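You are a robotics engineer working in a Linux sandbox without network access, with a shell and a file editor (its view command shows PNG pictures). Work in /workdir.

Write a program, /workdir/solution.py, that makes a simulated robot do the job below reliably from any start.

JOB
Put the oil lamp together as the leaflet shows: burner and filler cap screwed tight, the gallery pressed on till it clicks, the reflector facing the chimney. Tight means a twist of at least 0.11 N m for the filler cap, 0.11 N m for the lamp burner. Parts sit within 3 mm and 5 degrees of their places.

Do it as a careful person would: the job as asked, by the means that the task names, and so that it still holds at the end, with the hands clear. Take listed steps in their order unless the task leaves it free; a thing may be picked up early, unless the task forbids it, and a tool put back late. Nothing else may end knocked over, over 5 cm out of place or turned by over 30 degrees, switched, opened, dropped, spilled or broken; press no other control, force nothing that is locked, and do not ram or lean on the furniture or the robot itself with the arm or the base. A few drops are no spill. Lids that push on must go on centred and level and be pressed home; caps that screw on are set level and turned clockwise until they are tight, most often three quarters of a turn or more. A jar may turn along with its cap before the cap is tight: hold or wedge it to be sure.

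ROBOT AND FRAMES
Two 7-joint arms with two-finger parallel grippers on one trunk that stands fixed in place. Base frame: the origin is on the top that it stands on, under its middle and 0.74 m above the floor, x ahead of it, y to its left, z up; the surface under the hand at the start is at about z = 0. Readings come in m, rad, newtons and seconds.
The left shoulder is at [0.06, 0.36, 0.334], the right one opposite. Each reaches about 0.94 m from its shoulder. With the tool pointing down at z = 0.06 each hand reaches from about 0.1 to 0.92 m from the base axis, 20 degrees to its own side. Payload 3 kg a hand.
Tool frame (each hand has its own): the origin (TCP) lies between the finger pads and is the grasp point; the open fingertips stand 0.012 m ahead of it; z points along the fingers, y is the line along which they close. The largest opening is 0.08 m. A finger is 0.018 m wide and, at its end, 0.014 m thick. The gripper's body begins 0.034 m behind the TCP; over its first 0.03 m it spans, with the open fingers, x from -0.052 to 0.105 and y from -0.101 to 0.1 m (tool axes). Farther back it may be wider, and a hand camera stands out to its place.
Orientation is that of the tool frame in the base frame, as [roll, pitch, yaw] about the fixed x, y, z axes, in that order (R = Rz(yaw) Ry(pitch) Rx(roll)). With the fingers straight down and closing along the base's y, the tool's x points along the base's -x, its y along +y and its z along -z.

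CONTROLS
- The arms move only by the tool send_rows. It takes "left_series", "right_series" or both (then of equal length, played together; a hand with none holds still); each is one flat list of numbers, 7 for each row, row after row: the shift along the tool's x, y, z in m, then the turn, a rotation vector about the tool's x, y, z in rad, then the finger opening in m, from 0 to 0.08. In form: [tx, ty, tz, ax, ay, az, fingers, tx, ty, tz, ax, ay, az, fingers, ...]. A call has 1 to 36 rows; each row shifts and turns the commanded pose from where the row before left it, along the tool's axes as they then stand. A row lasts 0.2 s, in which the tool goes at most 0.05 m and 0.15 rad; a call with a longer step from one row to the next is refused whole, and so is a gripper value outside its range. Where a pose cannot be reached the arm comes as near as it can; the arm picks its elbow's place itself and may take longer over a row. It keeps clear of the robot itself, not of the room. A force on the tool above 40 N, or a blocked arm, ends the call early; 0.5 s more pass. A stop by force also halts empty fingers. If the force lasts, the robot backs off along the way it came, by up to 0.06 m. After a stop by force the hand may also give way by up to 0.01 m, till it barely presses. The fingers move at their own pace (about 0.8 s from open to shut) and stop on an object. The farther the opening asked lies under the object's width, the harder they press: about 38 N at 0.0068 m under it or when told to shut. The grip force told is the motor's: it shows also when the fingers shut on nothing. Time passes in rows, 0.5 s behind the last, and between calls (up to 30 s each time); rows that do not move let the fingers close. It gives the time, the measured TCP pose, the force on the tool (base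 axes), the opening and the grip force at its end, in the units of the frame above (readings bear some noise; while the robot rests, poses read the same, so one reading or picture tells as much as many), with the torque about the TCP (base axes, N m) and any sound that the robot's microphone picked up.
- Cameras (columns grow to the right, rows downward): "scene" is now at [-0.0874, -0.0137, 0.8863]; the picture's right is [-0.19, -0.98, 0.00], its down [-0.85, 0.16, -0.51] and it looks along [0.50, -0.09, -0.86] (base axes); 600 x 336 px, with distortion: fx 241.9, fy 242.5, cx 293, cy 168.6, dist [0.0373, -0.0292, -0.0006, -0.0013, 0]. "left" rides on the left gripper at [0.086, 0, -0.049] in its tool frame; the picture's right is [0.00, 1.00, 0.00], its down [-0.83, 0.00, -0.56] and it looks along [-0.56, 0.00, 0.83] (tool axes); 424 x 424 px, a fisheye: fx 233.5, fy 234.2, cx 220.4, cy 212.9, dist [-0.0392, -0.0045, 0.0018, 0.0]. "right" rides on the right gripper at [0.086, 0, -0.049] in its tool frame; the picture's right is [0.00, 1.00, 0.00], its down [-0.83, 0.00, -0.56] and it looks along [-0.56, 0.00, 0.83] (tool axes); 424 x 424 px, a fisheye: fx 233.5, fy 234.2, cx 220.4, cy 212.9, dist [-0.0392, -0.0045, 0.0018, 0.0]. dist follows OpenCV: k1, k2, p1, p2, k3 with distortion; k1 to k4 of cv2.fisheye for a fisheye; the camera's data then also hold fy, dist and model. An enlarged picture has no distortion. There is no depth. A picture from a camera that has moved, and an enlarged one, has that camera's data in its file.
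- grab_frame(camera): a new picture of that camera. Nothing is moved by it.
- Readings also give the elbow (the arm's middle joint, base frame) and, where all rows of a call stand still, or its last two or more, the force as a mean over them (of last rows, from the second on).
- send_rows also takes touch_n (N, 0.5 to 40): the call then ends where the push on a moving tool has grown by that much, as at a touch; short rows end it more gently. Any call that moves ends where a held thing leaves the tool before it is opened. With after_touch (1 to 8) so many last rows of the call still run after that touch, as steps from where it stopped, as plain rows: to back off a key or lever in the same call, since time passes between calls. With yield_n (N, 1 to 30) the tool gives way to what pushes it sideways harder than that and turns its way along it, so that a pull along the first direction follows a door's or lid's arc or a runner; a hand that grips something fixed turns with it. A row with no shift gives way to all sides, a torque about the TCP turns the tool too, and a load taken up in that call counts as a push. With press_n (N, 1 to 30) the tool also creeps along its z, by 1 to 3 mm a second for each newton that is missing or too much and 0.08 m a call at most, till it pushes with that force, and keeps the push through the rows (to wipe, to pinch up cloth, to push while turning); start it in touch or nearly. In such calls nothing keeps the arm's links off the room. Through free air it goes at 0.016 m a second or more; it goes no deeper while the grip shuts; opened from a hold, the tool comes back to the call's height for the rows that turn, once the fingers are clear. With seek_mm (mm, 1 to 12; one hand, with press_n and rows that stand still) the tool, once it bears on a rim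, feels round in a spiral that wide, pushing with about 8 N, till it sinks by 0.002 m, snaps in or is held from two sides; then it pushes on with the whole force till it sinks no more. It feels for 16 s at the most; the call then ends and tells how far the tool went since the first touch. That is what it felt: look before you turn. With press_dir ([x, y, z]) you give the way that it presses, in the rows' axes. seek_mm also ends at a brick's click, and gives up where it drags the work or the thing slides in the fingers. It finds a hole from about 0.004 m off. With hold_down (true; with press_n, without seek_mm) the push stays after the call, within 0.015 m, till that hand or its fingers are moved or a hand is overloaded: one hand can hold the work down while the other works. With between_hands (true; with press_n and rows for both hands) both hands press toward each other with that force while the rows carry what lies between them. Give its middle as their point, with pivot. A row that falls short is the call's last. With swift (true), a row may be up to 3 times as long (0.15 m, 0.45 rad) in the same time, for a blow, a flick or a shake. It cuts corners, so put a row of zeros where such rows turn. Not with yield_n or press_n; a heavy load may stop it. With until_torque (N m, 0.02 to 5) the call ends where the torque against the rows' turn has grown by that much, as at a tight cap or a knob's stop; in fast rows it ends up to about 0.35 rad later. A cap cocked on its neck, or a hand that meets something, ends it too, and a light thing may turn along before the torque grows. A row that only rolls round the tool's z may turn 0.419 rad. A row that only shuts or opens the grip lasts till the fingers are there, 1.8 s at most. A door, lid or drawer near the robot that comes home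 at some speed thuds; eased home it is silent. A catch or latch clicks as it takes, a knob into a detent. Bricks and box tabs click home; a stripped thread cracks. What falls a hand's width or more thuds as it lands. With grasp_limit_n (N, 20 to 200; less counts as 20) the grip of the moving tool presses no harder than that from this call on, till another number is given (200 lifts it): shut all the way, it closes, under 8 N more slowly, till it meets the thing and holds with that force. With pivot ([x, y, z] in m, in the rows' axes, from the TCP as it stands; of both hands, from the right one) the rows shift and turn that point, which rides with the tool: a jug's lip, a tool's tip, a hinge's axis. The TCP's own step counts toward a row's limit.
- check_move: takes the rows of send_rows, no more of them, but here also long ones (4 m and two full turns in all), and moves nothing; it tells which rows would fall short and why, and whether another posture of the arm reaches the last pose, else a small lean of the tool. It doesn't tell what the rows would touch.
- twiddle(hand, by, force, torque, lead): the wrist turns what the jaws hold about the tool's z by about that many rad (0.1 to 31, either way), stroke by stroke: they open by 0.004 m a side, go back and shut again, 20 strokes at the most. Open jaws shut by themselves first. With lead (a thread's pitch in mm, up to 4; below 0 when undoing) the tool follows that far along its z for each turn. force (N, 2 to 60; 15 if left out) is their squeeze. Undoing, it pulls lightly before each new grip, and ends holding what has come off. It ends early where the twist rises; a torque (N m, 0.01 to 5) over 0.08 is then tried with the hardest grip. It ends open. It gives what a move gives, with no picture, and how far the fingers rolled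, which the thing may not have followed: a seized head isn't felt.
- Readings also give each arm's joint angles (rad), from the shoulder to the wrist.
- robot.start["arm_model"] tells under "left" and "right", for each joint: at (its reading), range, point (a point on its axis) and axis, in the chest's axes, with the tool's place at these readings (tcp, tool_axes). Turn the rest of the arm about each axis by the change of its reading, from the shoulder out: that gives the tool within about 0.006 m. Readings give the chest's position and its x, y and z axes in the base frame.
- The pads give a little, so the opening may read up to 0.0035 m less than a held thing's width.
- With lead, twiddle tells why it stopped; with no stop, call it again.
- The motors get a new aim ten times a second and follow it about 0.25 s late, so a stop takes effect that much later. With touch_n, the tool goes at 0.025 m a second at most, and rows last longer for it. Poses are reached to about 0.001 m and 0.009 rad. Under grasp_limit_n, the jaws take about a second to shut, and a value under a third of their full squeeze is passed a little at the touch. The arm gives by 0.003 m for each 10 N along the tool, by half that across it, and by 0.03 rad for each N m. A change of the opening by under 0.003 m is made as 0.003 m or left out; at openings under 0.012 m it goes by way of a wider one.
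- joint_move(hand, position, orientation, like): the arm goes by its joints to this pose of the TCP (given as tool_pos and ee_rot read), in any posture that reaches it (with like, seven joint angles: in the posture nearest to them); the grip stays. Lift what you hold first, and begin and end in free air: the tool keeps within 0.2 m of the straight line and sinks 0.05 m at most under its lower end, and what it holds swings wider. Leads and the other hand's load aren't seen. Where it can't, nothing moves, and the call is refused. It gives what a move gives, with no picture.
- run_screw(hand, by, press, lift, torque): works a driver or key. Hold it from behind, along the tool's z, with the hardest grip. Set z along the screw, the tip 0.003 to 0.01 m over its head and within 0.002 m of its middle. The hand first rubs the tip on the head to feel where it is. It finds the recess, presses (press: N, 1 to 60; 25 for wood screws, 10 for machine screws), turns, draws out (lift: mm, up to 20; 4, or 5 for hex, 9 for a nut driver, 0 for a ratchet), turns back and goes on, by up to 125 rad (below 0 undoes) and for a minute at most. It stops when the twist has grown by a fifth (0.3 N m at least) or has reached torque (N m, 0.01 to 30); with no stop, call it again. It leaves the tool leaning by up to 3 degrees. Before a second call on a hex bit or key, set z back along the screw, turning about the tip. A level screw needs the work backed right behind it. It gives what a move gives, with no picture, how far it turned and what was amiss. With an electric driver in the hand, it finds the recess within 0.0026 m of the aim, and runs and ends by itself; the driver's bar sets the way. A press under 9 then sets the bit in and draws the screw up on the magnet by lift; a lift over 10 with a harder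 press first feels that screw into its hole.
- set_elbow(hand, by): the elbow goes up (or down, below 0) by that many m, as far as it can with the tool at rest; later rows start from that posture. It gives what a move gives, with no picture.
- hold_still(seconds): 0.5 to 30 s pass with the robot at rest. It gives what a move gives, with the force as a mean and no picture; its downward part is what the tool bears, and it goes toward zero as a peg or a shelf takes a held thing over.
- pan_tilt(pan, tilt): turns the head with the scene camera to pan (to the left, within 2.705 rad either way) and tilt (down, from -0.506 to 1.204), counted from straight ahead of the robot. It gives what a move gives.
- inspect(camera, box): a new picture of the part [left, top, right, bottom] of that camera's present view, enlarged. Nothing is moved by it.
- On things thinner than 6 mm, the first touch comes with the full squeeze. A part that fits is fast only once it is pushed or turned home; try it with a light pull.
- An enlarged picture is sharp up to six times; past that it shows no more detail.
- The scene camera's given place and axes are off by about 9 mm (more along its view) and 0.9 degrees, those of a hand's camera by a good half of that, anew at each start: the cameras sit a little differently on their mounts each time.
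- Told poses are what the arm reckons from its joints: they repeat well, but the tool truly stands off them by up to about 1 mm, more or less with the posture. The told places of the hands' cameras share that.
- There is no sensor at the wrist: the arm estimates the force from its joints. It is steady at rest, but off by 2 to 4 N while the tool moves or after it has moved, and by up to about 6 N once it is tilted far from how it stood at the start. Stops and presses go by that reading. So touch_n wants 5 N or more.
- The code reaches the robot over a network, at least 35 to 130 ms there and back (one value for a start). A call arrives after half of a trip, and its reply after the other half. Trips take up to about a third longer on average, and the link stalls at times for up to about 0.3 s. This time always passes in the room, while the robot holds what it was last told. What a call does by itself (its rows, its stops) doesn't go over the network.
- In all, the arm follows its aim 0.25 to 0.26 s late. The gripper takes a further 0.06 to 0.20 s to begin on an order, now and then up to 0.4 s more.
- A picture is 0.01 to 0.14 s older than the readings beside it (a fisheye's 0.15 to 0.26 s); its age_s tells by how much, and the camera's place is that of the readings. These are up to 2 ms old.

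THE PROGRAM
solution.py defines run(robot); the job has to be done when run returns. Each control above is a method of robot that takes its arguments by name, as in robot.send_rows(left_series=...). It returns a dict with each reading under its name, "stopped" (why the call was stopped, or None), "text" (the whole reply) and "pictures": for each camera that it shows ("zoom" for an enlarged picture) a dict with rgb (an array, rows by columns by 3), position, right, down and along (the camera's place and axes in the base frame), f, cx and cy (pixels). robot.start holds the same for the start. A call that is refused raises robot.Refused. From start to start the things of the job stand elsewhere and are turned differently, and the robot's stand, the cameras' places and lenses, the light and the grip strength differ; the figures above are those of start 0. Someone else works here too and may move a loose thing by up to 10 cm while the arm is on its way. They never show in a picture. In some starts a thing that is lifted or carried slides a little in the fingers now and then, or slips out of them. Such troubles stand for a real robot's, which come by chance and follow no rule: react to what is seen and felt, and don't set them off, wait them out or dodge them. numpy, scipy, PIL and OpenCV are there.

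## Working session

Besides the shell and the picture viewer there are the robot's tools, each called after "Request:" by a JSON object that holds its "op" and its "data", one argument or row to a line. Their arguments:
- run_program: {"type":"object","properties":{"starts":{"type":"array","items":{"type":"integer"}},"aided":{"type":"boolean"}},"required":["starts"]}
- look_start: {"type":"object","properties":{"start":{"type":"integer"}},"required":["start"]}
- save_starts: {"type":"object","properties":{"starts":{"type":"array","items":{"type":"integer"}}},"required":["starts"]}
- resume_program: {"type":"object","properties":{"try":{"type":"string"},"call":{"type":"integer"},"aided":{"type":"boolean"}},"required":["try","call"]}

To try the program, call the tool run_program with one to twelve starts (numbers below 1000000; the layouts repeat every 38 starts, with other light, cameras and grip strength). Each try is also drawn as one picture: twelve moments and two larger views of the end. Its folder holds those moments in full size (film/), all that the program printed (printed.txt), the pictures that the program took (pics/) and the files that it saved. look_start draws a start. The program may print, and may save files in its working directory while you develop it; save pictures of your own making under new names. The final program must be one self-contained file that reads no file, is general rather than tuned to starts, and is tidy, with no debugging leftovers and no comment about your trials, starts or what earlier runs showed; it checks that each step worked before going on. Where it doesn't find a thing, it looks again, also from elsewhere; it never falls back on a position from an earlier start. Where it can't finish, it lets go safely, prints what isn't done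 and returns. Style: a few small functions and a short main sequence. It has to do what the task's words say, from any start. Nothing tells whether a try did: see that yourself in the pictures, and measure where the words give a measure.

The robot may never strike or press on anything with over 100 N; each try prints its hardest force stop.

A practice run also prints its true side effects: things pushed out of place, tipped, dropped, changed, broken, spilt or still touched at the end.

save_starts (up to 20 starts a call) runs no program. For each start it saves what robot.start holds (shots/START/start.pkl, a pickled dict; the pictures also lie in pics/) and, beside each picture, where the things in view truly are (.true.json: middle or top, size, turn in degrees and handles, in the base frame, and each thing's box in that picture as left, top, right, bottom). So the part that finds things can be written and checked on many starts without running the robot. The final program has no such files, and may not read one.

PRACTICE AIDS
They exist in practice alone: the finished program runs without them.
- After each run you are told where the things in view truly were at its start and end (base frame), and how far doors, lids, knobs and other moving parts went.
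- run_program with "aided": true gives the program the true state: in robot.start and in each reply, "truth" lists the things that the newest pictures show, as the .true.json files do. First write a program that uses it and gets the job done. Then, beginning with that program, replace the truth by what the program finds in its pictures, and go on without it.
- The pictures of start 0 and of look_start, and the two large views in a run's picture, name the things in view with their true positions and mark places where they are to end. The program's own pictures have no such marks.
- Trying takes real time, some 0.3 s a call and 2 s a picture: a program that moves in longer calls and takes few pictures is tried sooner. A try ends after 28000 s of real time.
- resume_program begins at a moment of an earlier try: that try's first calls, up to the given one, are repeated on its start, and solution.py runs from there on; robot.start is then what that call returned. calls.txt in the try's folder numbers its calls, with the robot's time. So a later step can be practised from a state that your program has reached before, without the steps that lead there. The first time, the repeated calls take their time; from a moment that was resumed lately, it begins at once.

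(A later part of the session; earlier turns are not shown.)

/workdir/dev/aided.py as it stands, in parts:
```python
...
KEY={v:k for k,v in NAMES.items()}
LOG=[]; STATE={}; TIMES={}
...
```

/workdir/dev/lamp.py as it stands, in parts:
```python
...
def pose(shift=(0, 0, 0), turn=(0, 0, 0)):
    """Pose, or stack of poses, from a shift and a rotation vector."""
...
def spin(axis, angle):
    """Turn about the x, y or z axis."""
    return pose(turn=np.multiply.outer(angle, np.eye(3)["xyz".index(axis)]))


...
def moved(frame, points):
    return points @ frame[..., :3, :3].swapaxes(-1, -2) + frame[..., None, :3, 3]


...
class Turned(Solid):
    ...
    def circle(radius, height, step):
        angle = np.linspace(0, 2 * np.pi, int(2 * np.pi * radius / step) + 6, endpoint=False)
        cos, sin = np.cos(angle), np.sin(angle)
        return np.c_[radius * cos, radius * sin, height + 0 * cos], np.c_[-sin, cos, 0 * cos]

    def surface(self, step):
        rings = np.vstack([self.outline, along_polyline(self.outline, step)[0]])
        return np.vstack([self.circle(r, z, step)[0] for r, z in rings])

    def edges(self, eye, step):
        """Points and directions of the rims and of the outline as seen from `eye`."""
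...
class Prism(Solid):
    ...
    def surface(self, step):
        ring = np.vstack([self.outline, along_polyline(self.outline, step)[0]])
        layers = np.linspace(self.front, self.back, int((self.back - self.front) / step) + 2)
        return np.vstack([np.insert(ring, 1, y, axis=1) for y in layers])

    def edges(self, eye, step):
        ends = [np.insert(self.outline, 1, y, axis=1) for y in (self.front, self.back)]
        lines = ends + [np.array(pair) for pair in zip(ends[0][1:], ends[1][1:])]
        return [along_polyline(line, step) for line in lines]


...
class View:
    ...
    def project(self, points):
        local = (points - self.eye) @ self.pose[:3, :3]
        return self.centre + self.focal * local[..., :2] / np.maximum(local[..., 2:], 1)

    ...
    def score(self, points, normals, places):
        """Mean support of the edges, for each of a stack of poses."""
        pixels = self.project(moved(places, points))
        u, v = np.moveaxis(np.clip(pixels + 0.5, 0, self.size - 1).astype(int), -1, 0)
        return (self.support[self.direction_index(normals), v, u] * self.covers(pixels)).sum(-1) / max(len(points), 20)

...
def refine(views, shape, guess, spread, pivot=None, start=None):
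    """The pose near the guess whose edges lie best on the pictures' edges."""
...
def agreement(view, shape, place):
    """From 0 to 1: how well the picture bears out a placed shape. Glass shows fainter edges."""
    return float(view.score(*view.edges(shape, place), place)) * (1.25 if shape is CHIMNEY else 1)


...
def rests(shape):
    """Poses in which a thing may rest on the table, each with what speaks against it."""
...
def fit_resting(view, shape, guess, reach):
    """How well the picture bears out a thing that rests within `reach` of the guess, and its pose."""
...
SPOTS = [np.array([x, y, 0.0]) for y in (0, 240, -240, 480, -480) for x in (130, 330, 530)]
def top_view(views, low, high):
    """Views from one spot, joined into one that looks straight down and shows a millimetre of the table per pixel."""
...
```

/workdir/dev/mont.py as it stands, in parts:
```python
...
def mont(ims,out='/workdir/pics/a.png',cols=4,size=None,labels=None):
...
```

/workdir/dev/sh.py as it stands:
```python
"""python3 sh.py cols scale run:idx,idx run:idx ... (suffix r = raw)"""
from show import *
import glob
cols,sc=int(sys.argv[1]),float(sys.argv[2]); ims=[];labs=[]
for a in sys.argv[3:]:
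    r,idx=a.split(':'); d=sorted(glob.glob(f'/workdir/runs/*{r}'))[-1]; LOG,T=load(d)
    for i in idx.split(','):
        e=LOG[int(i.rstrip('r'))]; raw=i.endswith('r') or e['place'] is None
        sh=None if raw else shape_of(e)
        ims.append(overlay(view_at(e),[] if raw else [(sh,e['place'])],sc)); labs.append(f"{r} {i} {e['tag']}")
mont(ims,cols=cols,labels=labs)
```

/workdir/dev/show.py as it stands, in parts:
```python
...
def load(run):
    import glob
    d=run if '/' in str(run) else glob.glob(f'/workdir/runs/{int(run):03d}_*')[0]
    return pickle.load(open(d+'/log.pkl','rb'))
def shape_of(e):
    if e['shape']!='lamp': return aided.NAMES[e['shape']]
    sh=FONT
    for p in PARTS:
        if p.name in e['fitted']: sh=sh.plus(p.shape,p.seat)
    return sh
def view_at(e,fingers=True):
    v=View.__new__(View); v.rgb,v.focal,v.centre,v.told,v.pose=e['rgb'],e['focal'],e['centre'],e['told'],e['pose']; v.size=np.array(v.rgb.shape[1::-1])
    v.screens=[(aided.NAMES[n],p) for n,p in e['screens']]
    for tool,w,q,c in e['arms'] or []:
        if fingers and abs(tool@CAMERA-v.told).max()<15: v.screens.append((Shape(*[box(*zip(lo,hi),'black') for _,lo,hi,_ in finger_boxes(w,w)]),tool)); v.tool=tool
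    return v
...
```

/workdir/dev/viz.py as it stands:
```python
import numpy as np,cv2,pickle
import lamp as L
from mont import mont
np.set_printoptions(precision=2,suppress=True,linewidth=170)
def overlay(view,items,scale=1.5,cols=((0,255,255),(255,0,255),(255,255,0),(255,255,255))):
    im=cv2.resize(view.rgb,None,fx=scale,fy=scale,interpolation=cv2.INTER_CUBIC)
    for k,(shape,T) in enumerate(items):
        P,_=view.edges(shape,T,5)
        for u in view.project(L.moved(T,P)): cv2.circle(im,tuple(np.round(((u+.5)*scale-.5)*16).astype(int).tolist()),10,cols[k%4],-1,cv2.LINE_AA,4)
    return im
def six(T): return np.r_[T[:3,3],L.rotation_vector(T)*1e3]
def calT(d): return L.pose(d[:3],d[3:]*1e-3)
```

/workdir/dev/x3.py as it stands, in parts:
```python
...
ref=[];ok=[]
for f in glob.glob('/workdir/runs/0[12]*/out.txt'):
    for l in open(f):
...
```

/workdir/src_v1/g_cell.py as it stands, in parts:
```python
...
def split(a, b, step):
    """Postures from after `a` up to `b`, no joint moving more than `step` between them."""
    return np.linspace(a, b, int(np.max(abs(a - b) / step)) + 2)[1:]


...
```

```bash
cd /workdir/runs; for f in */out.txt; do grep -H -A4 "! LOST" $f | grep -v "locate\|MOVED\|^--" | cut -c1-150; done | sed 's/\/out.txt//' | head -120
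```

```text
027_start198:  ! LOST 283 462.8 0.0 [262.09 331.59 103.82]
027_start198-burner: it has slipped from the fingers
027_start198-    route 113 [0, np.int32(105), np.int32(93), np.int32(1)] 9.2 [-16.  50.]
027_start198-  ! 285 467.2 thud, thud None [ 0.37  0.89  0.76  1.83 -0.6   0.64 -2.88] [346.  226.6  66.2] [-0.4  0.   1.4]
027_start200:  ! LOST 101 153.7 7.4 [93.89 63.7  86.25]
027_start200-filler cap: it has slipped from the fingers
027_start200-  found filler cap [114.16  67.48  -0.01] 1.0 1.79
027_start202:  ! LOST 461 707.0 0.0 [ 327.61 -248.36  229.08]
027_start202-reflector: it has slipped from the fingers
032_start207:  ! LOST 135 271.0 6.8 [520.2  115.55 195.61]
032_start207-filler cap: it has slipped from the fingers
032_start207-  found filler cap [491.6   98.42   0.  ] 1.0 1.55
032_start207-  loose [490.47  96.64   0.     0.     0.     0.  ] [-1.13 -1.77] 0.44 T[490.0, 93.0, 16.0, -2.0]
032_start215:  ! LOST 273 527.3 8.4 [461.65 195.83 162.1 ]
032_start215-wick: it has slipped from the fingers
032_start215-  found round wick [462.28 195.38   4.03] 1.0 0.77
032_start215-  loose [  462.76   195.44     4.13     9.89     1.42 -1465.15] [-0.01  0.48] 0.88 T[461.0, 195.0, 45.0, 4.0]
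032_start218:  ! LOST 297 444.7 17.6 [ 93.3  191.18  84.2 ]
032_start218-filler cap: it has slipped from the fingers
032_start218-  found filler cap [106.68 202.71  15.88] 0.0 1.5
032_start218-  loose [ 106.28  203.81   15.83 -705.27 1453.25  705.27] [0.05 1.01] 0.65 T[112.0, 212.0, 16.0, -7.0]
```

```bash
cd /workdir/dev; python3 sh.py 3 1 032_start208:75,75r,78 
```

```text
(no output)
```

View /workdir/pics/a.png

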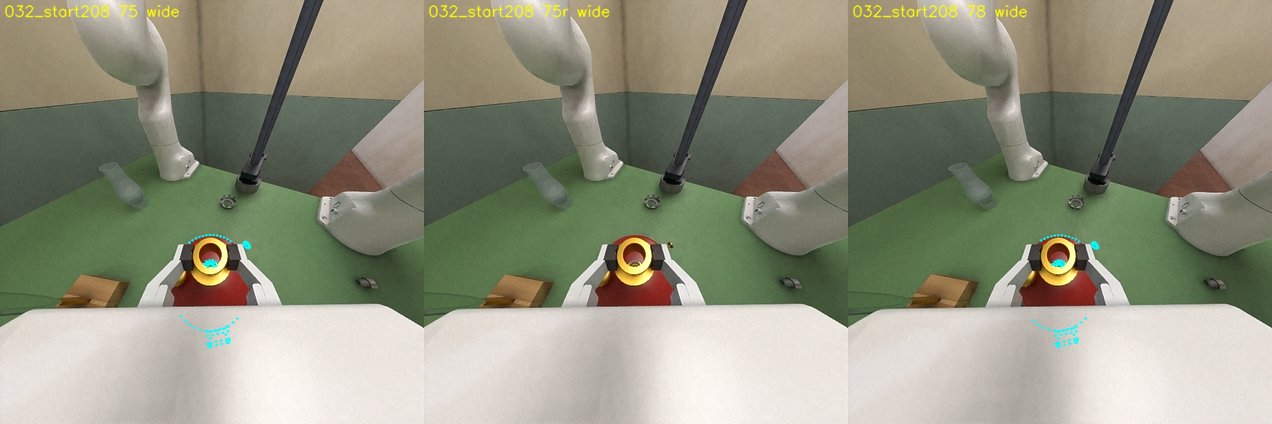

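```bash
cd /workdir/runs; F='^  found\|^  held\|^  near\|^  turn\|^  over\|^  in \|^cal\|^  fitted\|twiddle\|^  @\|^  wide.*0\.[6-9].*0\.[6-9][0-9]*) [0-9]*$\|  route\|^  down\|^  arc\|twist\|0\.\] [0-9.]*$\|^  locate'; echo 213; sed -n '/FAILED: filler sieve/,$p' 032_start213/out.txt | grep -v "$F" | cut -c1-150 | sed 's/  */ /g' | head -90; echo 217;  grep -v "$F" 032_start217/out.txt| cut -c1-150 | sed 's/  */ /g' | sed -n '/^burner/,$p' | head -40
```

```text
213
FAILED: filler sieve
filler cap right cost 0.09 tilt 0.0 0.0 22 32 [ 0. 0. 60.] [ 0.86 0.93 0.06 1.3 -0.06 0.92 -1.03] 687.9
 ! MOVED 410 filler cap [0.512, 0.216, 0.013] [0.504, 0.272, 0.013] 94.0 91.0
 loose [513.6 253.41 0. 0. 0. 0. ] [-7.78 28.28] 0.31 T[504.0, 272.0, 13.0, 0.0]
 other [-0.22 0.97 0. ] 0.35 0.5
filler cap: it is not where it was seen
 loose [506.23 272.3 -0.09 0. 0. 0. ] [ 0.53 -0.3 ] 0.84 T[504.0, 272.0, 13.0, 0.0]
filler cap right cost 0.1 tilt 0.0 0.0 22 32 [ 0. 0. 60.] [ 0.96 1.05 0. 1.07 -0. 1.02 -1.01] 724.2
 loose [504.08 272.11 -0.22 0. 0. 0. ] [-2.15 -0.19] 0.87 T[504.0, 272.0, 13.0, 0.0]
 grip 30.9
filler cap: DROP
 ! MOVED 446 filler cap [0.504, 0.272, 0.013] [0.468, 0.354, 0.013] 91.0 -43.0
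 loose [468.92 354.75 -0.05 0. 0. 0. ] [-0.03 -0.22] 0.84 T[468.0, 354.0, 13.0, 0.0]
filler cap left cost 0.54 tilt 0.0 0.0 22 32 [ 0. 0. 60.] [ 0.01 0.15 0. 2.69 0. 0.3 -1.03] 762.5
 loose [469.5 354.13 -0.02 0. 0. 0. ] [ 0.58 -0.62] 0.84 T[468.0, 354.0, 13.0, 0.0]
 grip 30.6
 seek 475 [ 0.45 -1.88 13.33] [ 1.7 -1.3 4.7] 
 seek 477 [ 0.29 -2.69 13.13] [1.5 1.2 7.6] 
 seek 479 [-2.5 -2.18 12.93] [0. 2.4 6.4] 
 seek 492 [-0.31 0.4 13.21] [ 2.4 -1. 5.5] 
 seek 494 [-2.43 1.35 12.9 ] [ 1.4 -2. 6.7] 
 seek 496 [-1.62 1.8 12.7 ] [ 3.9 -1.1 5.1] 
 seek 509 [ 0.84 -2.3 13.15] [1.7 2.5 6.1] 
 seek 511 [-0.58 -2.86 12.85] [1.3 0.5 6.5] 
 seek 513 [-1.32 -2.87 12.65] [ 2.2 -0.6 6.5] 
 put [530. 480. 0.] [-0. 0. 1.] 0.42
filler cap: it does not go in as it was held
filler cap left cost 0.39 tilt 0.0 0.0 22 32 [ 0. 0. 60.] [-0.19 0.3 -0.06 2.44 0.04 0.4 -1.07] 996.1
 loose [530.11 480.27 -0.09 -0. -0. 261.8 ] [0.18 0.23] 0.84 T[528.0, 480.0, 13.0, 0.0]
 grip 30.6
 seek 553 [ 0.86 -0.86 13.61] [3.3 1.2 5.3] 
 seek 555 [ 0.84 -2.01 13.01] [ 2.7 -0.1 5.5] 
 seek 557 [-1.88 -2.69 12.61] [ 3.8 -1.5 3.7] 
 seek 570 [-1.23 -0.1 13.5 ] [ 2.1 -2. 4.8] 
 seek 572 [-4.29 1.03 13.2 ] [ 3.1 -0.6 4.7] 
 seek 574 [-5.88 2.21 12.9 ] [ 2.4 -2.8 5.8] 
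 seek 587 [ 1.14 -0.79 13.15] [ 2.5 -0.1 6.5] 
 seek 589 [ 0.71 -1.49 12.55] [ 1.3 -1.2 4.8] 
 seek 591 [-1.48 -2.54 12.35] [4.7 0.6 5.7] 
 put [530. 480. 0.] [ 0. -0. 1.] 0.41
filler cap: it does not go in as it was held
filler cap left cost 0.39 tilt 0.0 0.0 22 32 [ 0. 0. 60.] [-0.19 0.3 -0.06 2.44 0.04 0.4 -1.07] 1223.0
 loose [529.37 480.18 -0.09 0. 0. 261.8 ] [-0.56 0.34] 0.84 T[528.0, 479.0, 54.0, 40.0]
 grip 30.6
 seek 631 [ 0.92 -0.77 13.69] [ 1.6 -1.7 5.5] 
 seek 633 [-2.01 -1.31 13.49] [ 3. -0.7 9.2] 
 seek 635 [-1.98 -0.32 12.89] [3.2 0.3 6.3] 
 seek 648 [ 0.76 -0.96 13.3 ] [ 3.3 -1.9 4.2] 
 seek 650 [-2.08 -0.97 12.9 ] [ 3.2 -2.6 6.4] 
 seek 652 [-4.34 -0.16 12.2 ] [ 2.8 -3.3 6.6] 
 seek 665 [ 1.17 -0.5 13.12] [3.4 1.3 4. ] 
 seek 667 [ 0.92 -1.5 12.92] [3.4 0.4 5.9] 
 seek 669 [ 0.05 -1.73 12.72] [0.6 2.4 7.4] 
 put [530. 480. -0.] [-0. 0. 1.] 0.44
filler cap: it does not go in as it was held
filler cap left cost 0.39 tilt 0.0 0.0 22 32 [ 0. 0. 60.] [-0.19 0.3 -0.06 2.44 0.04 0.4 -1.07] 1450.8
 loose [528.78 480.01 -0.07 -0. -0. 261.8 ] [-1.17 0.33] 0.85 T[527.0, 480.0, 13.0, 0.0]
 grip 30.6
 seek 709 [-0.88 -0.79 13.84] [ 3.7 -2. 7.1] 
 seek 711 [-3.85 0.05 13.54] [ 1.3 -1.9 5.5] 
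 seek 713 [-3.56 0.94 13.75] [0.6 1.8 7.2] 
 seek 726 [ 1.39 -0.69 13.27] [-0.5 2.1 6.8] 
 seek 728 [ 1.75 -0.91 12.77] [ 1.1 -1.8 7.9] 
 seek 730 [ 1.73 -1.18 12.27] [2.5 0.9 7.7] 
 seek 743 [-0.58 -0.79 13.65] [ 1.5 -1.5 6.7] 
 seek 745 [-2.72 -0.51 13.06] [3.4 1.1 5. ] 
 seek 747 [-3.33 0.54 12.96] [ 1.8 -0.8 7.2] 
 put [530. 480. 0.] [-0. 0. 1.] 0.43
 ! 757 1677.9 None stopped in row 14 (left hand): the force on the tool passed its limit [-0.22 0.47 -0.02 2.41 0.05 0.27 -1.08] [527.8 480. 2
filler cap: it does not go in as it was held
FAILED: filler cap
wick right cost 0.05 tilt 0.0 0.0 22 19 [ 0. 0. 82.] [ 0.97 0.36 0.09 2.06 -0.05 0.73 -1.14] 1687.1
 loose [ 345.26 149.52 4.04 0.96 -8.05 -1953.42] [ 7.07 -0.38] 0.82 T[345.0, 150.0, 45.0, 4.0]
 grip 19.4
burner left cost 0.02 tilt 0.0 0.0 22 32 [ 0. 0. 60.] [ 0.54 0.26 0. 2.42 -0. 0.45 -0.63] 1739.4
 loose [476.85 105.16 -0.25 0. 0. 0. ] [-4.7 0.11] 0.77 T[476.0, 104.0, 22.0, 0.0]
 grip 30.7
burner: DROP
 loose [428.41 218.62 0.02 0. 0. 0. ] [0.38 0.73] 0.5 T[476.0, 104.0, 22.0, 0.0]
 other [0. 0. 1.] 0.5 0.39
burner left cost 0.19 tilt 0.0 0.0 22 32 [ 0. 0. 60.] [ 0.37 0.06 -0. 2.74 0. 0.34 -0.55] 1765.1
 loose [434.32 214.59 0.04 0. 0. 0. ] [ 5.91 -4.03] 0.44 T[476.0, 104.0, 22.0, 0.0]
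 other [0. 0. 1.] 0.44 0.54
 grip 45.5
burner: the fingers missed it
burner right cost 0.03 tilt 0.0 0.0 22 32 [ 0. 0. 60.] [ 0.94 0.7 0.06 1.65 -0.05 0.79 -0.55] 1833.5
 ! MOVED 850 lamp burner [0.476, 0.104, 0.022] [0.432, 0.215, 0.022] -83.0 132.0
 loose [432.13 216.71 0.02 0. 0. 0. ] [-2.19 2.13] 0.44 T[432.0, 215.0, 22.0, 0.0]
 other [0. 0. 1.] 0.44 0.49
 grip 44.6
217
burner left cost 0.05 tilt 0.0 0.0 22 32 [ 0. 0. 60.] [ 0.52 0.21 0. 2.51 -0. 0.42 -0.92] 467.1
 ! MOVED 294 lamp burner [0.462, 0.129, 0.022] [0.557, 0.129, 0.022] 34.0 37.0
 loose [494.07 98.51 0.01 0. 0. 0. ] [ 28.5 -28.77] 0.06 T[557.0, 129.0, 22.0, 0.0]
 other [ 0.79 0.49 -0.36] 0.12 0.27
burner: it is not where it was seen
 loose [558.51 128.92 -0.05 0. 0. 0. ] [-0.06 -0.31] 0.95 T[557.0, 129.0, 22.0, 0.0]
burner left cost 0.66 tilt 0.0 0.0 22 32 [ 0. 0. 60.] [ 0.37 0.38 0.06 2.22 -0.04 0.54 -1.11] 498.2
 loose [558.82 129.06 -0.33 0. 0. 0. ] [0.3 0.14] 0.79 T[557.0, 129.0, 22.0, 0.0]
 grip 31.1
burner: DROP
 ! MOVED 318 lamp burner [0.557, 0.129, 0.022] [0.557, 0.066, 0.023] 37.0 0.0
 loose [559.1 72.85 0.01 0. 0. 0. ] [1.8 0.09] 0.35 T[557.0, 66.0, 23.0, -9.0]
 other [ 0. -1. 0.] 0.63 0.78
burner: there is no clear way to grip it
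 loose [558.03 71.72 -0.02 0. 0. 0. ] [ 0.03 -0.17] 0.34 T[557.0, 66.0, 23.0, -9.0]
 other [ 0. -1. 0.] 0.61 0.76
burner: there is no clear way to grip it
 loose [559.48 73.84 -0.01 0. 0. 0. ] [ 1.2 -1.15] 0.33 T[557.0, 66.0, 23.0, -9.0]
 other [ 0.01 -1. 0. ] 0.6 0.75
burner: there is no clear way to grip it
 loose [557.9 74.09 0. 0. 0. 0. ] [0.77 1.09] 0.33 T[557.0, 66.0, 23.0, -9.0]
 other [-0. -1. 0.] 0.6 0.75
burner: there is no clear way to grip it
FAILED: burner
flame spreader left cost 0.22 tilt 0.0 0.0 22 18 [ 0. 0. 60.] [ 1.05 0.58 -0.05 1.92 0.05 0.64 1.36] 601.5
 loose [ 400.53 -161.38 -0.1 0. 0. 0. ] [-0.33 3.16] 0.85 T[399.0, -162.0, 14.0, 0.0]
 grip 17.1
flame spreader: DROP
 loose [ 316.35 -202.22 -0. 0. 0. 0. ] [2.66 0.89] 0.54 T[302.0, -205.0, 9.0, -3.0]
 other [0. 0. 1.] 0.54 0.58
flame spreader left cost 0.59 tilt 0.0 0.0 22 18 [ 0. 0. 60.] [ 0.99 0.57 0.16 1.95 -0.14 0.63 -2.69] 670.4
 loose [ 312.77 -210.88 -0.01 0. 0. 0. ] [-3.58 -8.66] 0.35 T[302.0, -205.0, 9.0, -3.0]
 other [0.91 0.41 0. ] 0.64 0.79
flame spreader left cost 0.66 tilt 0.26 1.57 10 28.0 [ 0. 0. 60.] [ 1.1 0.69 0.07 1.7 -0.05 1.01 0.04] 678.9
 loose [ 290.26 -210.49 8.98 -328.43 1545.73 328.43] [0.02 0.53] 0.79 T[302.0, -205.0, 9.0, -3.0]
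 grip 26.9
 put [521.77 228.68 8.98] [0.59 0.81 0. ] 0.32
flame spreader left cost 1.14 tilt 0.32 1.25 22 18 [ 0. 0. 60.] [-0.18 0.39 0.34 2.31 0.27 0.63 -2.29] 722.2
 loose [ 522.57 228.87 8.76 -727.11 1445.68 727.11] [ 0.22 -0.53] 0.9 T[529.0, 240.0, 9.0, -4.0]
 grip 16.8
```

```bash
cd /workdir/dev; for s in 211 213 215 218 219; do echo $s; python3 show.py /workdir/runs/032_start$s | tr ' ' '\n' | grep "loose" | sed 's/:loose\//:/' | tr '\n' ' '; echo; done; cd ../runs;  F='^  found\|^  held\|^  near\|^  turn\|^  over\|^  in \|^cal\|^  fitted\|twiddle\|^  @\|^  wide.*0\.[6-9].*0\.[6-9][0-9]*) [0-9]*$\|  route\|^  down\|^  arc\|twist\|^  locate\|seek'; echo 218; grep -v "$F" 032_start218/out.txt| cut -c1-130 | sed 's/  */ /g' | head -70
```

```text
211
21:sieve@60 23:sieve@72 24:sieve@96 25:cap@121 72:wick@248 83:burner@288 85:burner@302 86:burner@310 87:burner@322 88:burner@340 90:burner@348 91:burner@359 92:burner@370 93:spreader@388 94:spreader@399 95:spreader@415 106:reflector@453 
213
21:sieve@60 36:sieve@100 57:sieve@145 91:sieve@241 92:sieve@252 93:sieve@260 113:sieve@302 142:sieve@376 143:sieve@382 144:sieve@397 145:cap@410 147:cap@418 148:cap@430 150:cap@447 151:cap@454 164:cap@532 177:cap@610 190:cap@688 203:wick@771 214:burner@812 216:burner@824 217:burner@832 218:burner@850 219:burner@868 220:burner@885 221:burner@902 222:spreader@916 224:spreader@928 225:spreader@935 226:spreader@940 227:spreader@968 243:reflector@1087 
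215
21:sieve@61 23:sieve@74 24:sieve@82 25:sieve@100 27:sieve@104 28:sieve@115 29:sieve@132 31:sieve@137 32:sieve@145 33:cap@159 71:wick@269 73:wick@277 74:wick@284 85:burner@326 87:burner@342 88:burner@350 126:spreader@457 137:gallery@494 139:gallery@510 140:gallery@522 151:chimney@567 153:chimney@582 154:chimney@593 165:reflector@633 218:reflector@767 
218
77:sieve@206 88:cap@247 90:cap@255 91:cap@266 93:cap@282 94:cap@293 96:cap@307 97:cap@316 98:cap@341 111:cap@421 124:cap@501 125:wick@519 127:wick@530 128:wick@537 139:burner@579 171:spreader@673 173:spreader@685 174:spreader@693 175:spreader@701 177:spreader@712 178:spreader@720 179:spreader@732 180:spreader@739 181:spreader@752 182:spreader@767 183:gallery@779 185:gallery@790 186:reflector@791 187:gallery@799 198:chimney@847 200:chimney@863 201:chimney@874 212:reflector@910 
219
21:sieve@60 23:sieve@72 24:sieve@82 35:cap@125 70:wick@225 72:wick@236 73:wick@243 84:burner@281 86:burner@293 87:burner@304 88:burner@327 126:spreader@433 128:spreader@445 129:spreader@452 130:spreader@464 132:spreader@468 133:spreader@476 134:spreader@493 136:spreader@497 137:spreader@504 138:gallery@521 149:chimney@568 160:reflector@608 
218
filler sieve left cost 1.11 tilt 0.8 0.8 22 22 [ 0. 0. 60.] [-0.56 0.03 0.02 2.87 0.31 1.03 0.11] 300.2
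 loose [234.07 428.13 -0.12 0. 0. 0. ] [-6.83 8.67] 0.86 T[234.0, 426.0, 11.0, 0.0]
 grip 20.4
filler cap right cost 0.23 tilt 0.0 0.0 22 32 [ 0. 0. 60.] [ 1.37 0.41 0.11 2.25 -0.09 0.49 -0.81] 346.6
 ! MOVED 247 filler cap [0.101, 0.169, 0.013] [0.174, 0.179, 0.013] -22.0 -22.0
 loose [127.91 165.06 0. 0. 0. 0. ] [ 19.47 -14.55] 0.03 T[174.0, 179.0, 13.0, 0.0]
 other [0. 0. 1.] 0.03 0.07
filler cap: it is not where it was seen
 loose [175.14 180.06 -0.03 0. 0. 0. ] [ 0.06 -0.56] 0.91 T[174.0, 179.0, 13.0, 0.0]
filler cap right cost 0.73 tilt 0.0 0.0 22 32 [ 0. 0. 60.] [ 1.42 0.43 -0.05 2.21 0.05 0.51 1.46] 386.5
 loose [174.37 179.6 -0.27 0. 0. 0. ] [-0.78 -0.47] 0.85 T[174.0, 179.0, 13.0, 0.0]
 grip 30.4
filler cap: DROP
 ! MOVED 281 filler cap [0.174, 0.179, 0.013] [0.094, 0.19, 0.013] -22.0 -173.0
 loose [ 94.19 190.61 -0.03 0. 0. 0. ] [-0.11 -0.52] 0.92 T[94.0, 190.0, 13.0, 0.0]
filler cap right cost 0.45 tilt 0.0 0.0 22 32 [ 0. 0. 60.] [ 1.4 0.43 0.1 2.21 -0.09 0.51 -0.65] 428.1
 loose [ 92.91 191.43 0.1 0. 0. 0. ] [-1.28 0.83] 0.84 T[94.0, 190.0, 13.0, 0.0]
 grip 31.2
 ! 297 444.7 None stopped in row 3 (right hand): the held thing left the tool; the comma [ 1.34 0.43 0.15 2.21 -0.13 0.5 -0.
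 ! LOST 297 444.7 17.6 [ 93.3 191.18 84.2 ]
filler cap: it has slipped from the fingers
 loose [ 106.28 203.81 15.83 -705.27 1453.25 705.27] [0.05 1.01] 0.65 T[112.0, 212.0, 16.0, -7.0]
filler cap right cost 1.42 tilt 0.65 1.57 10 26.0 [ 0. 0. 60.] [0.45 0.75 0.92 2.28 0.33 0.16 1.5 ] 460.1
 loose [ 105.44 203.87 15.82 -717.21 1449.14 717.21] [0.02 0.7 ] 0.6 T[112.0, 212.0, 16.0, -7.0]
 grip 25.6
 put [ 519.71 -487.94 15.82] [0.79 0.61 0. ] 0.5
filler cap right cost 2.66 tilt 0.77 0.8 22 32 [ 0. 0. 60.] [ 0.21 0.6 -0.29 1.97 -0.35 1.22 -0.51] 510.3
 loose [ 522.24 -485.5 15.62 -495.76 1513.35 495.76] [0.2 0.39] 0.65 T[532.0, -480.0, 16.0, -7.0]
 grip 30.4
 put [ 519.86 -471.87 15.62] [ 0.78 -0.63 0. ] 1.42
filler cap: it does not go in as it was held
filler cap right cost 1.66 tilt 0.77 0.8 22 32 [ 0. 0. 60.] [-0.38 0.67 0.03 1.79 0.21 1.43 0.22] 757.4
 loose [ 520.27 -471.63 15.38 531.14 1504.75 -531.14] [0.23 0.44] 0.7 T[529.0, -480.0, 16.0, -7.0]
 grip 30.4
 put [ 519.88 -471.84 15.38] [ 0.78 -0.63 0. ] 2.21
filler cap: it does not go in as it was held
filler cap right cost 1.72 tilt 0.77 0.8 22 32 [ 0. 0. 60.] [-0.38 0.67 0.04 1.79 0.21 1.43 0.22] 997.7
 loose [ 520.81 -473.15 15.29 522.84 1506.82 -522.84] [ 0.1 -0.43] 0.7 T[529.0, -481.0, 16.0, -7.0]
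 grip 30.4
 ! 508 1012.1 None stopped (right hand): the held thing left the tool; the commanded pose [-0.41 0.55 0.04 1.96 0.16 1.51 -0
filler cap: it has slipped from the fingers
FAILED: filler cap
wick left cost 0.44 tilt 0.0 0.0 22 19 [ 0. 0. 82.] [-0.4 -0.21 -0.1 2.82 -0.04 0.52 -0.62] 1017.5
 loose [ 379.23 537.07 3.97 -5.87 4.24 -1463.46] [-1.34 -4.01] 0.82 T[380.0, 535.0, 45.0, 4.0]
 grip 18.4
wick: DROP
 loose [ 379.86 538.37 4.08 8.47 6.87 -1463.45] [0.29 0.55] 0.84 T[380.0, 535.0, 45.0, 4.0]
wick left cost 0.48 tilt 0.01 0.0 22 19 [ 0. 0. 82.] [-0.45 -0.21 -0.06 2.83 -0.04 0.52 -0.63] 1040.2
 loose [ 379.19 537.09 4.05 -4.65 3.29 -1463.48] [ 1.21 -0.8 ] 0.84 T[380.0, 535.0, 45.0, 4.0]
 grip 18.4
burner right cost 0.41 tilt 0.6 0.6 22 32 [ 0. 0. 60.] [1. 1.13 0.34 0.95 0.25 1.34 1.1 ] 1101.1
 loose [246.88 354.65 -0.19 0. 0. 0. ] [-2.18 -5.39] 0.85 T[247.0, 354.0, 22.0, 0.0]
 grip 31.6
flame spreader left cost 0.08 tilt 0.0 0.0 22 18 [ 0. 0. 60.] [ 0. 0.26 0. 2.49 -0. 0.39 -1.05] 1282.0
 loose [540. 362.94 -0.15 0. 0. 0. ] [8.71 3.31] 0.82 T[539.0, 361.0, 14.0, 0.0]
 grip 16.8
flame spreader: DROP
 loose [501.05 439.4 -0. 0. 0. 0. ] [-3.58 -0.64] 0.62 T[494.0, 443.0, 9.0, -3.0]
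flame spreader left cost 0.07 tilt 0.0 0.0 22 18 [ 0. 0. 60.] [-0.1 0.22 -0.07 2.57 0.04 0.36 -0.47] 1305.6
 loose [486.22 442.29 -0.01 0. 0. 0. ] [-14.83 2.89] 0.31 T[494.0, 443.0, 9.0, -3.0]
 other [ 0.49 -0.87 0. ] 0.7 0.85
flame spreader left cost 1.66 tilt 0.32 1.25 22 18 [ 0. 0. 60.] [ 1.07 0.62 -1.04 2.46 0.49 0.59 1.72] 1312.3
 loose [ 486.15 458.24 8.89 822.36 1409.7 -822.36] [ 0.07 -1.06] 0.89 T[494.0, 443.0, 9.0, -3.0]
 grip 16.8
 ! 708 1344.4 thud stopped (left hand): the held thing left the tool; the commanded pose [ 0.13 -0.18 -0.5 2.38 0.22 0.76 0
flame spreader: it has slipped from the fingers
 loose [509.8 393. 0. 0. 0. 0. ] [0.85 1.09] 0.71 T[507.0, 381.0, 14.0, 0.0]
flame spreader left cost 0.12 tilt 0.0 0.0 22 18 [ 0. 0. 60.] [-0.07 0.22 -0. 2.56 0. 0.36 -1.51] 1350.7
 loose [507.17 392.62 -0.01 0. 0. 0. ] [-2.63 -0.38] 0.43 T[507.0, 381.0, 14.0, 0.0]
 other [0. 0. 1.] 0.43 0.4
```

```bash
cd /workdir/dev; python3 sh.py 6 0.6 032_start213:147r,148r,150r,151r,216r,217r 032_start218:93r,94r,96r,97r,98r,111r 032_start215:27r,28r,21r 032_start218:177r,178r 032_start213:142r
```

```text
(no output)
```

View /workdir/pics/a.png

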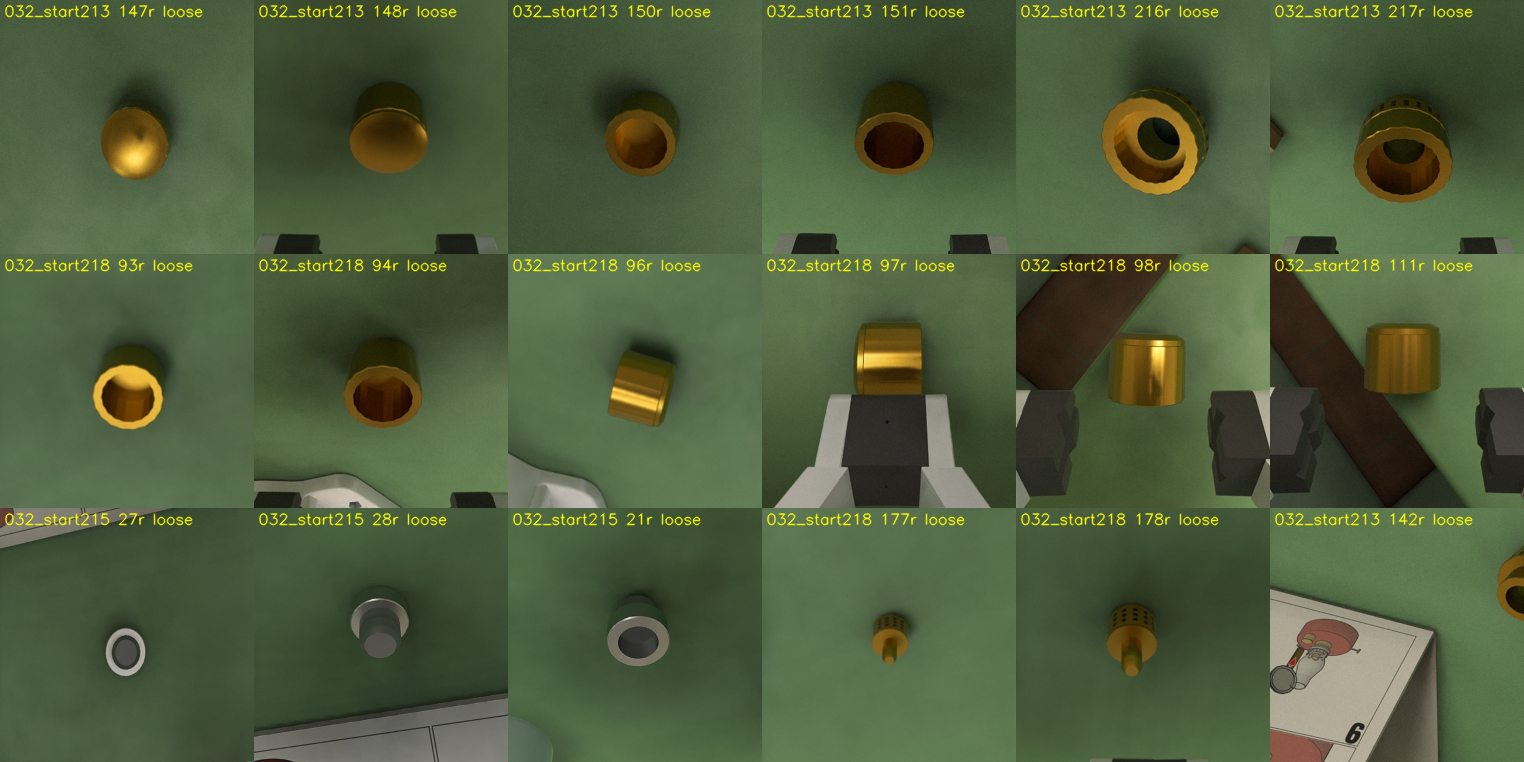

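```bash
cd /workdir/dev; cat top.py | head -30; cat d1.py | head -40; cat mont.py; cat viz.py
```

```text
from viz import *
import aided
from show import *
def top_view(views,low,high,px=0.9):
    eye=views[0].eye; v=View.__new__(View)
    v.pose=pose(eye)@spin('z',-np.pi/2)@spin('x',np.pi); v.focal=eye[2]/px; v.centre=np.zeros(2); v.screens=[]
    c=v.project(np.array([[*low,0],[*high,0]],float)); v.centre=-c.min(0); v.size=np.ptp(c,axis=0).astype(int)
    K=lambda w:np.array([[w.focal,0,w.centre[0]],[0,w.focal,w.centre[1]],[0,0,1]])
    tot=np.zeros((*v.size[::-1],4),np.float32)
    for w in views:
        H=K(v)@v.pose[:3,:3].T@w.pose[:3,:3]@inv(K(w))
        wt=np.outer(*[np.hanning(n) for n in w.rgb.shape[:2]]).astype(np.float32)[...,None]
        tot+=cv2.warpPerspective(np.dstack([w.rgb*wt,wt]),H,tuple(v.size.tolist()))
    v.rgb=(tot[...,:3]/(tot[...,3:]+1e-9)).astype(np.uint8); return v
if __name__=='__main__':
    ims=[]
    for s in eval(sys.argv[1]):
        LOG,T=load(f'/workdir/runs/020_start{s}')
        for tag in sys.argv[2]:
            ims.append(cv2.resize(top_view([view_of(e,False) for e in LOG if e['tag']==tag],(-30,-650),(800,680)).rgb,None,fx=float(sys.argv[3]),fy=float(sys.argv[3]),interpolation=cv2.INTER_AREA))
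    mont([i[:int(900*float(sys.argv[3])),:int(1450*float(sys.argv[3]))] for i in ims],cols=int(sys.argv[4]))
from viz import *
import aided,glob,time,sys
from show import *
import lamp
class R:
    class Refused(Exception): pass
runs=sorted(glob.glob('/workdir/runs/02[1-9]*start*/log.pkl') and [p[:-8] for p in glob.glob('/workdir/runs/02[14-9]*/log.pkl')+glob.glob('/workdir/runs/03*/log.pkl')]+glob.glob('/workdir/runs/020*')+glob.glob('/workdir/runs/017*'))
def cell0():
    r=R(); r.start=pickle.load(open('/workdir/shots/0/start.pkl','rb')); return Cell(r)
if __name__=='__main__':
  ims=[]
  for k in eval(sys.argv[1]):
    r=runs[k]; LOG,T=load(r); V=[view_at(e,False) for e in LOG if e['tag'] in('A','tile','scene','Ascene')][:13]
    if not V: continue
    v=top_view(V,np.array([-40,-700]),np.array([1250,700])); W=aided.places(T or __import__('truth').truth(int(r.split('start')[1])%38)); c=cell0(); out=[]; t=time.time()
    def hook(view,sh,p,merit,free):
        if not free: return
        e='?' if sh not in W else f"{norm((p-W[sh])[:2,3]):.0f}"
        if sh in W and sh not in ROUND: a=(heading(p)-heading(W[sh])); m=np.pi*(1+(sh in(FONT,REFLECTOR))); e+=f"/{np.degrees((a+m/2)%m-m/2):.0f}d"
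        if p[2,2]<.9: e+='L'
        out.append(f"{aided.KEY[sh].split()[-1][:4]} {e} {merit:.2f}"+(f"({aided.STATE['other']:.2f})" if merit<1 and sh in HOLDERS else ''))
    lamp.found_hook=hook; find_things(c,v,c.sighted); print(k,r[-3:],[aided.KEY[s] for s in c.missing()],' | '.join(out),round(time.time()-t),flush=True)
    if len(sys.argv)>2:
        m=colour_masks(v.rgb); im=v.rgb//3
        for col,cc in dict(red=(255,0,0),brass=(255,255,0),wood=(200,120,60),steel=(200,200,200),glass=(0,120,255)).items(): im[m[col]>0]=cc
        v.screens=[]; ims+=[cv2.resize(x,None,fx=.6,fy=.6,interpolation=cv2.INTER_AREA) for x in (overlay(v,list(c.places.items()),1),im)]
  if ims: mont(ims,cols=2)
import cv2,numpy as np,pickle,sys
def mont(ims,out='/workdir/pics/a.png',cols=4,size=None,labels=None):
    H=size or max(i.shape[0] for i in ims); L=[]
    for j,i in enumerate(ims):
        i=np.ascontiguousarray(i)
        i=cv2.resize(i,(int(round(i.shape[1]*H/i.shape[0])),H),interpolation=cv2.INTER_CUBIC if H>i.shape[0] else cv2.INTER_AREA)
        if labels: cv2.putText(i,str(labels[j]),(4,16),0,.5,(255,255,0),1,cv2.LINE_AA)
        L.append(i)
    W=max(i.shape[1] for i in L); L=[np.pad(i,((0,0),(0,W-i.shape[1]),(0,0))) for i in L]
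    while len(L)%cols: L.append(L[0]*0)
    cv2.imwrite(out,np.vstack([np.hstack(L[i:i+cols]) for i in range(0,len(L),cols)])[...,::-1])
if __name__=='__main__':
    L=pickle.load(open(sys.argv[1]+'/log.pkl','rb'))
    idx=eval(sys.argv[2]) if len(sys.argv)>2 else range(len(L))
    mont([L[i]['rgb'] for i in idx],cols=int(sys.argv[3]) if len(sys.argv)>3 else 4,size=int(sys.argv[4]) if len(sys.argv)>4 else None,labels=[f"{i} {L[i].get('tag')}" for i in idx])
import numpy as np,cv2,pickle
import lamp as L
from mont import mont
np.set_printoptions(precision=2,suppress=True,linewidth=170)
def overlay(view,items,scale=1.5,cols=((0,255,255),(255,0,255),(255,255,0),(255,255,255))):
    im=cv2.resize(view.rgb,None,fx=scale,fy=scale,interpolation=cv2.INTER_CUBIC)
    for k,(shape,T) in enumerate(items):
        P,_=view.edges(shape,T,5)
        for u in view.project(L.moved(T,P)): cv2.circle(im,tuple(np.round(((u+.5)*scale-.5)*16).astype(int).tolist()),10,cols[k%4],-1,cv2.LINE_AA,4)
    return im
def six(T): return np.r_[T[:3,3],L.rotation_vector(T)*1e3]
def calT(d): return L.pose(d[:3],d[3:]*1e-3)
```

```bash
cd /workdir/dev; cat > u1.py <<'E'
from viz import *
import aided,glob,sys
from show import *
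ims=[];labs=[]
for r in sys.argv[1:]:
    d=sorted(glob.glob(f'/workdir/runs/*{r}'))[-1]; LOG,T=load(d); V=[view_at(e,False) for e in LOG if e['tag']=='A'][:13]
    v=top_view(V,np.array([-200,-900]),np.array([1250,900])); im=v.rgb.copy()
    for s in SPOTS: cv2.circle(im,tuple(v.project(s).astype(int).tolist()),10,(255,255,0),3)
    cv2.polylines(im,[v.project(np.array([(-20,-640,0),(730,-640,0),(730,640,0),(-20,640,0.)])).astype(np.int32)],True,(255,0,255),3)
    ims.append(cv2.resize(im,None,fx=.27,fy=.27,interpolation=cv2.INTER_AREA)); labs.append(r)
mont(ims,cols=3,labels=labs)
E
python3 u1.py 032_start218 032_start211 032_start213 032_start217 032_start207 027_start198
```

```text
(no output)
```

View /workdir/pics/a.png

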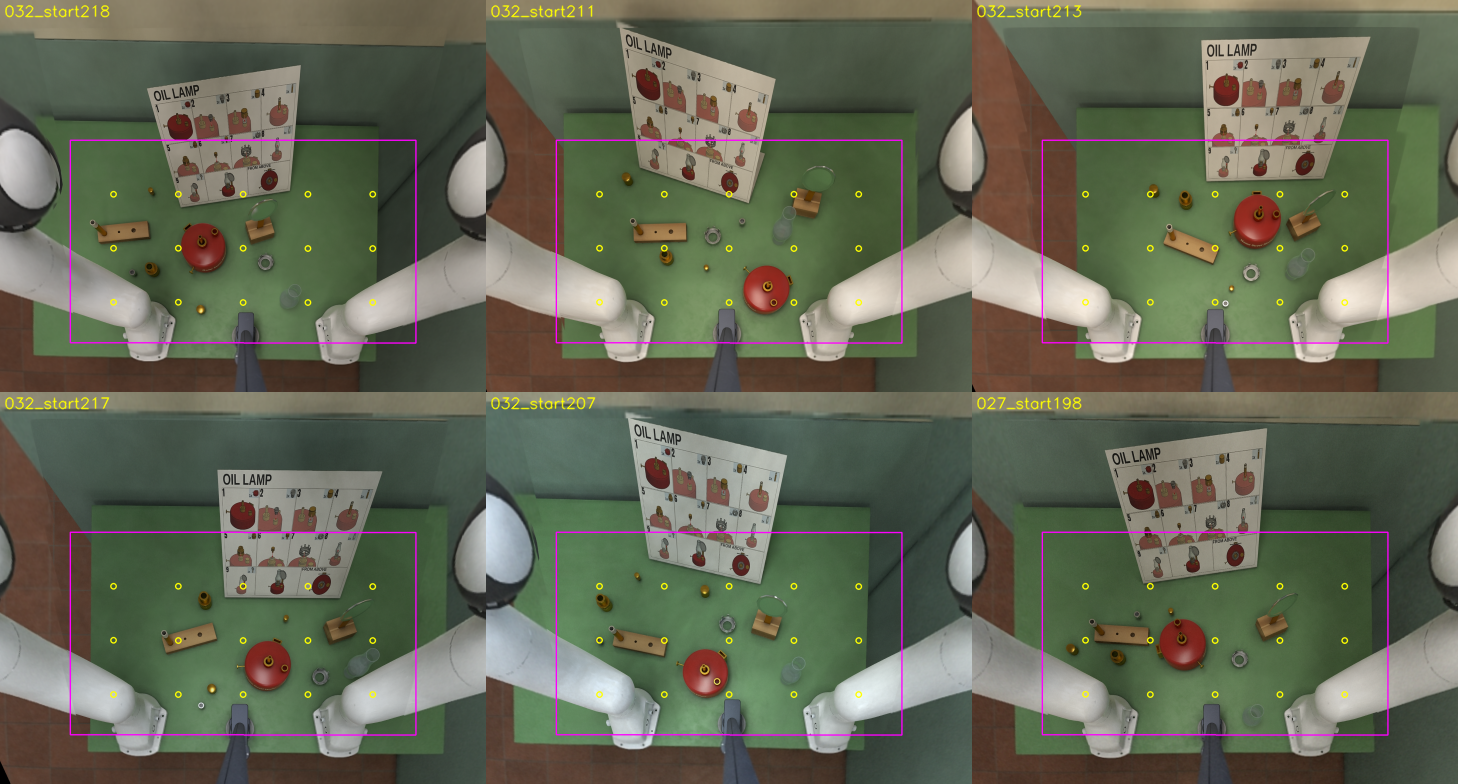

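```bash
cd /workdir; cp -r src src_v4; cd dev; cat > u2.py <<'E'
from viz import *
import aided,glob,sys,time
from show import *
def rests2(shape):
    h=shape.surface[:,2].max()
    return rests(shape)+[(pose((0,0,h))@spin('y',np.pi),0.08)]
def ev(views,shape,p):
    return sum((v.score(*e,p)-0.4)*len(e[0]) for v in views for e in [v.edges(shape,p)])
for a in sys.argv[1:]:
    r,idx=a.split(':'); LOG,T=load(sorted(glob.glob(f'/workdir/runs/*{r}'))[-1]); E=[LOG[int(i)] for i in idx.split(',')]
    V=[view_at(e) for e in E][::-1]; shape=shape_of(E[-1]); spot=moved(E[-1]['place'],shape.middle)[0]; t=time.time(); out=[]
    for rest,d in rests2(shape):
        q,p=fit_resting(V[0],shape,pose((spot-moved(rest,shape.middle)[0])*(1,1,0))@rest,14)
        p=refine(V,shape,p,(3,3,.3,0,0,.05*(abs(p[2,2])<.9)),pose(moved(p,shape.middle)[0]*(1,1,0)))
        out.append((ev(V,shape,p),[round(agreement(v,shape,p),2) for v in V],p))
    out.sort(key=lambda o:-o[0]); print(a,aided.KEY[shape],round(time.time()-t,1)); seen=[]
    for e,ag,p in out:
        if all(p[:3,2]@s<.93 for s in seen) and len(seen)<3: seen.append(p[:3,2]); print('   ',round(e),ag,p[:3,2],moved(p,shape.middle)[0].round())
E
python3 u2.py 032_start213:147,148 032_start213:150,151 032_start213:216,217 032_start218:93,94 032_start218:96,97 032_start218:98 032_start218:111 032_start215:27,28 032_start215:21 032_start218:177,178 032_start218:173,174 032_start211:23,24 032_start213:142,143 032_start219:128,129
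```

```text
032_start213:147,148 filler cap 12.2
    137 [0.88, 0.48] [0. 0. 1.] [504. 272.  13.]
    26 [0.57, 0.3] [ 0.  0. -1.] [504. 270.  13.]
    0 [0.45, 0.35] [-0.39  0.92  0.  ] [505. 269.  16.]
032_start213:150,151 filler cap 11.9
    195 [0.81, 0.79] [0. 0. 1.] [469. 355.  13.]
    170 [0.82, 0.5] [ 0.  0. -1.] [469. 355.  12.]
    -40 [0.44, 0.25] [-0.8  -0.59  0.  ] [469. 359.  16.]
032_start213:216,217 lamp burner 33.7
    353 [0.86, 0.8] [ 0.  0. -1.] [433. 216.  21.]
    3 [0.54, 0.24] [ 0.74 -0.57 -0.36] [442. 209.  23.]
    -50 [0.44, 0.27] [0. 0. 1.] [436. 209.  22.]
032_start218:93,94 filler cap 11.6
    182 [0.8, 0.58] [ 0. -0. -1.] [ 94. 191.  13.]
    175 [0.83, 0.7] [0. 0. 1.] [ 93. 191.  13.]
    -6 [0.5, 0.23] [0.68 0.74 0.  ] [ 94. 187.  16.]
032_start218:96,97 filler cap 11.6
    86 [0.43, 0.63] [0.6 0.8 0. ] [113. 214.  16.]
    51 [0.58, 0.43] [-0.6 -0.8  0. ] [109. 215.  16.]
    -3 [0.4, 0.39] [-0.7   0.71  0.  ] [121. 208.  16.]
032_start218:98 filler cap 8.6
    94 [0.65] [0.81 0.59 0.  ] [ 533. -478.   15.]
    59 [0.66] [-0.81 -0.59  0.  ] [ 531. -479.   15.]
    7 [0.43] [-0.61  0.79  0.  ] [ 530. -477.   16.]
032_start218:111 filler cap 7.6
    111 [0.7] [ 0.78 -0.63  0.  ] [ 530. -480.   15.]
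    57 [0.67] [-0.78  0.63  0.  ] [ 529. -478.   15.]
    29 [0.52] [ 0.  0. -1.] [ 530. -481.   13.]
032_start215:27,28 filler sieve 18.3
    159 [0.75, 0.96] [ 0. -0. -1.] [529. -64.  11.]
    -24 [0.35, 0.29] [ 0.39 -0.92  0.  ] [530. -65.  11.]
    -25 [0.35, 0.33] [-0.87  0.37  0.32] [531. -65.   9.]
032_start215:21 filler sieve 16.3
    88 [0.78] [0. 0. 1.] [390.  -2.  11.]
    23 [0.51] [-0.84  0.44  0.32] [405.  -9.  10.]
    -6 [0.38] [0.33 0.94 0.  ] [396.  -4.  11.]
032_start218:177,178 flame spreader 13.6
    114 [0.87, 0.53] [ 0.  0. -1.] [507. 383.  14.]
    25 [0.58, 0.36] [-0.1  1.   0. ] [508. 379.   9.]
    13 [0.54, 0.35] [-0.04  0.91  0.41] [508. 379.   8.]
032_start218:173,174 flame spreader 14.9
    112 [0.84, 0.59] [ 0.49 -0.87  0.  ] [494. 446.   9.]
    53 [0.62, 0.47] [-0.49  0.87  0.  ] [501. 434.   9.]
    14 [0.5, 0.36] [ 0.27 -0.87  0.41] [495. 445.   8.]
032_start211:23,24 filler sieve 19.6
    89 [0.57, 0.67] [-0.12 -0.94  0.32] [405. -81.   9.]
    -13 [0.39, 0.34] [ 0.  0. -1.] [404. -83.  11.]
    -23 [0.33, 0.33] [-0.97  0.24  0.  ] [409. -83.  11.]
032_start213:142,143 filler sieve 17.6
    -8 [0.35, 0.44] [0.12 0.99 0.  ] [560.  22.  11.]
    -31 [0.29, 0.24] [1.   0.01 0.  ] [586.  25.  11.]
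    -34 [0.26, 0.31] [-0.13 -0.94  0.32] [560.  24.  10.]
032_start219:128,129 flame spreader 14.7
    -68 [0.22, 0.03] [0. 0. 1.] [229.  23.  14.]
    -79 [0.18, 0.03] [0.73 0.54 0.41] [220.  24.   8.]
    -83 [0.1, 0.05] [0.43 0.8  0.41] [223.  24.   8.]
```

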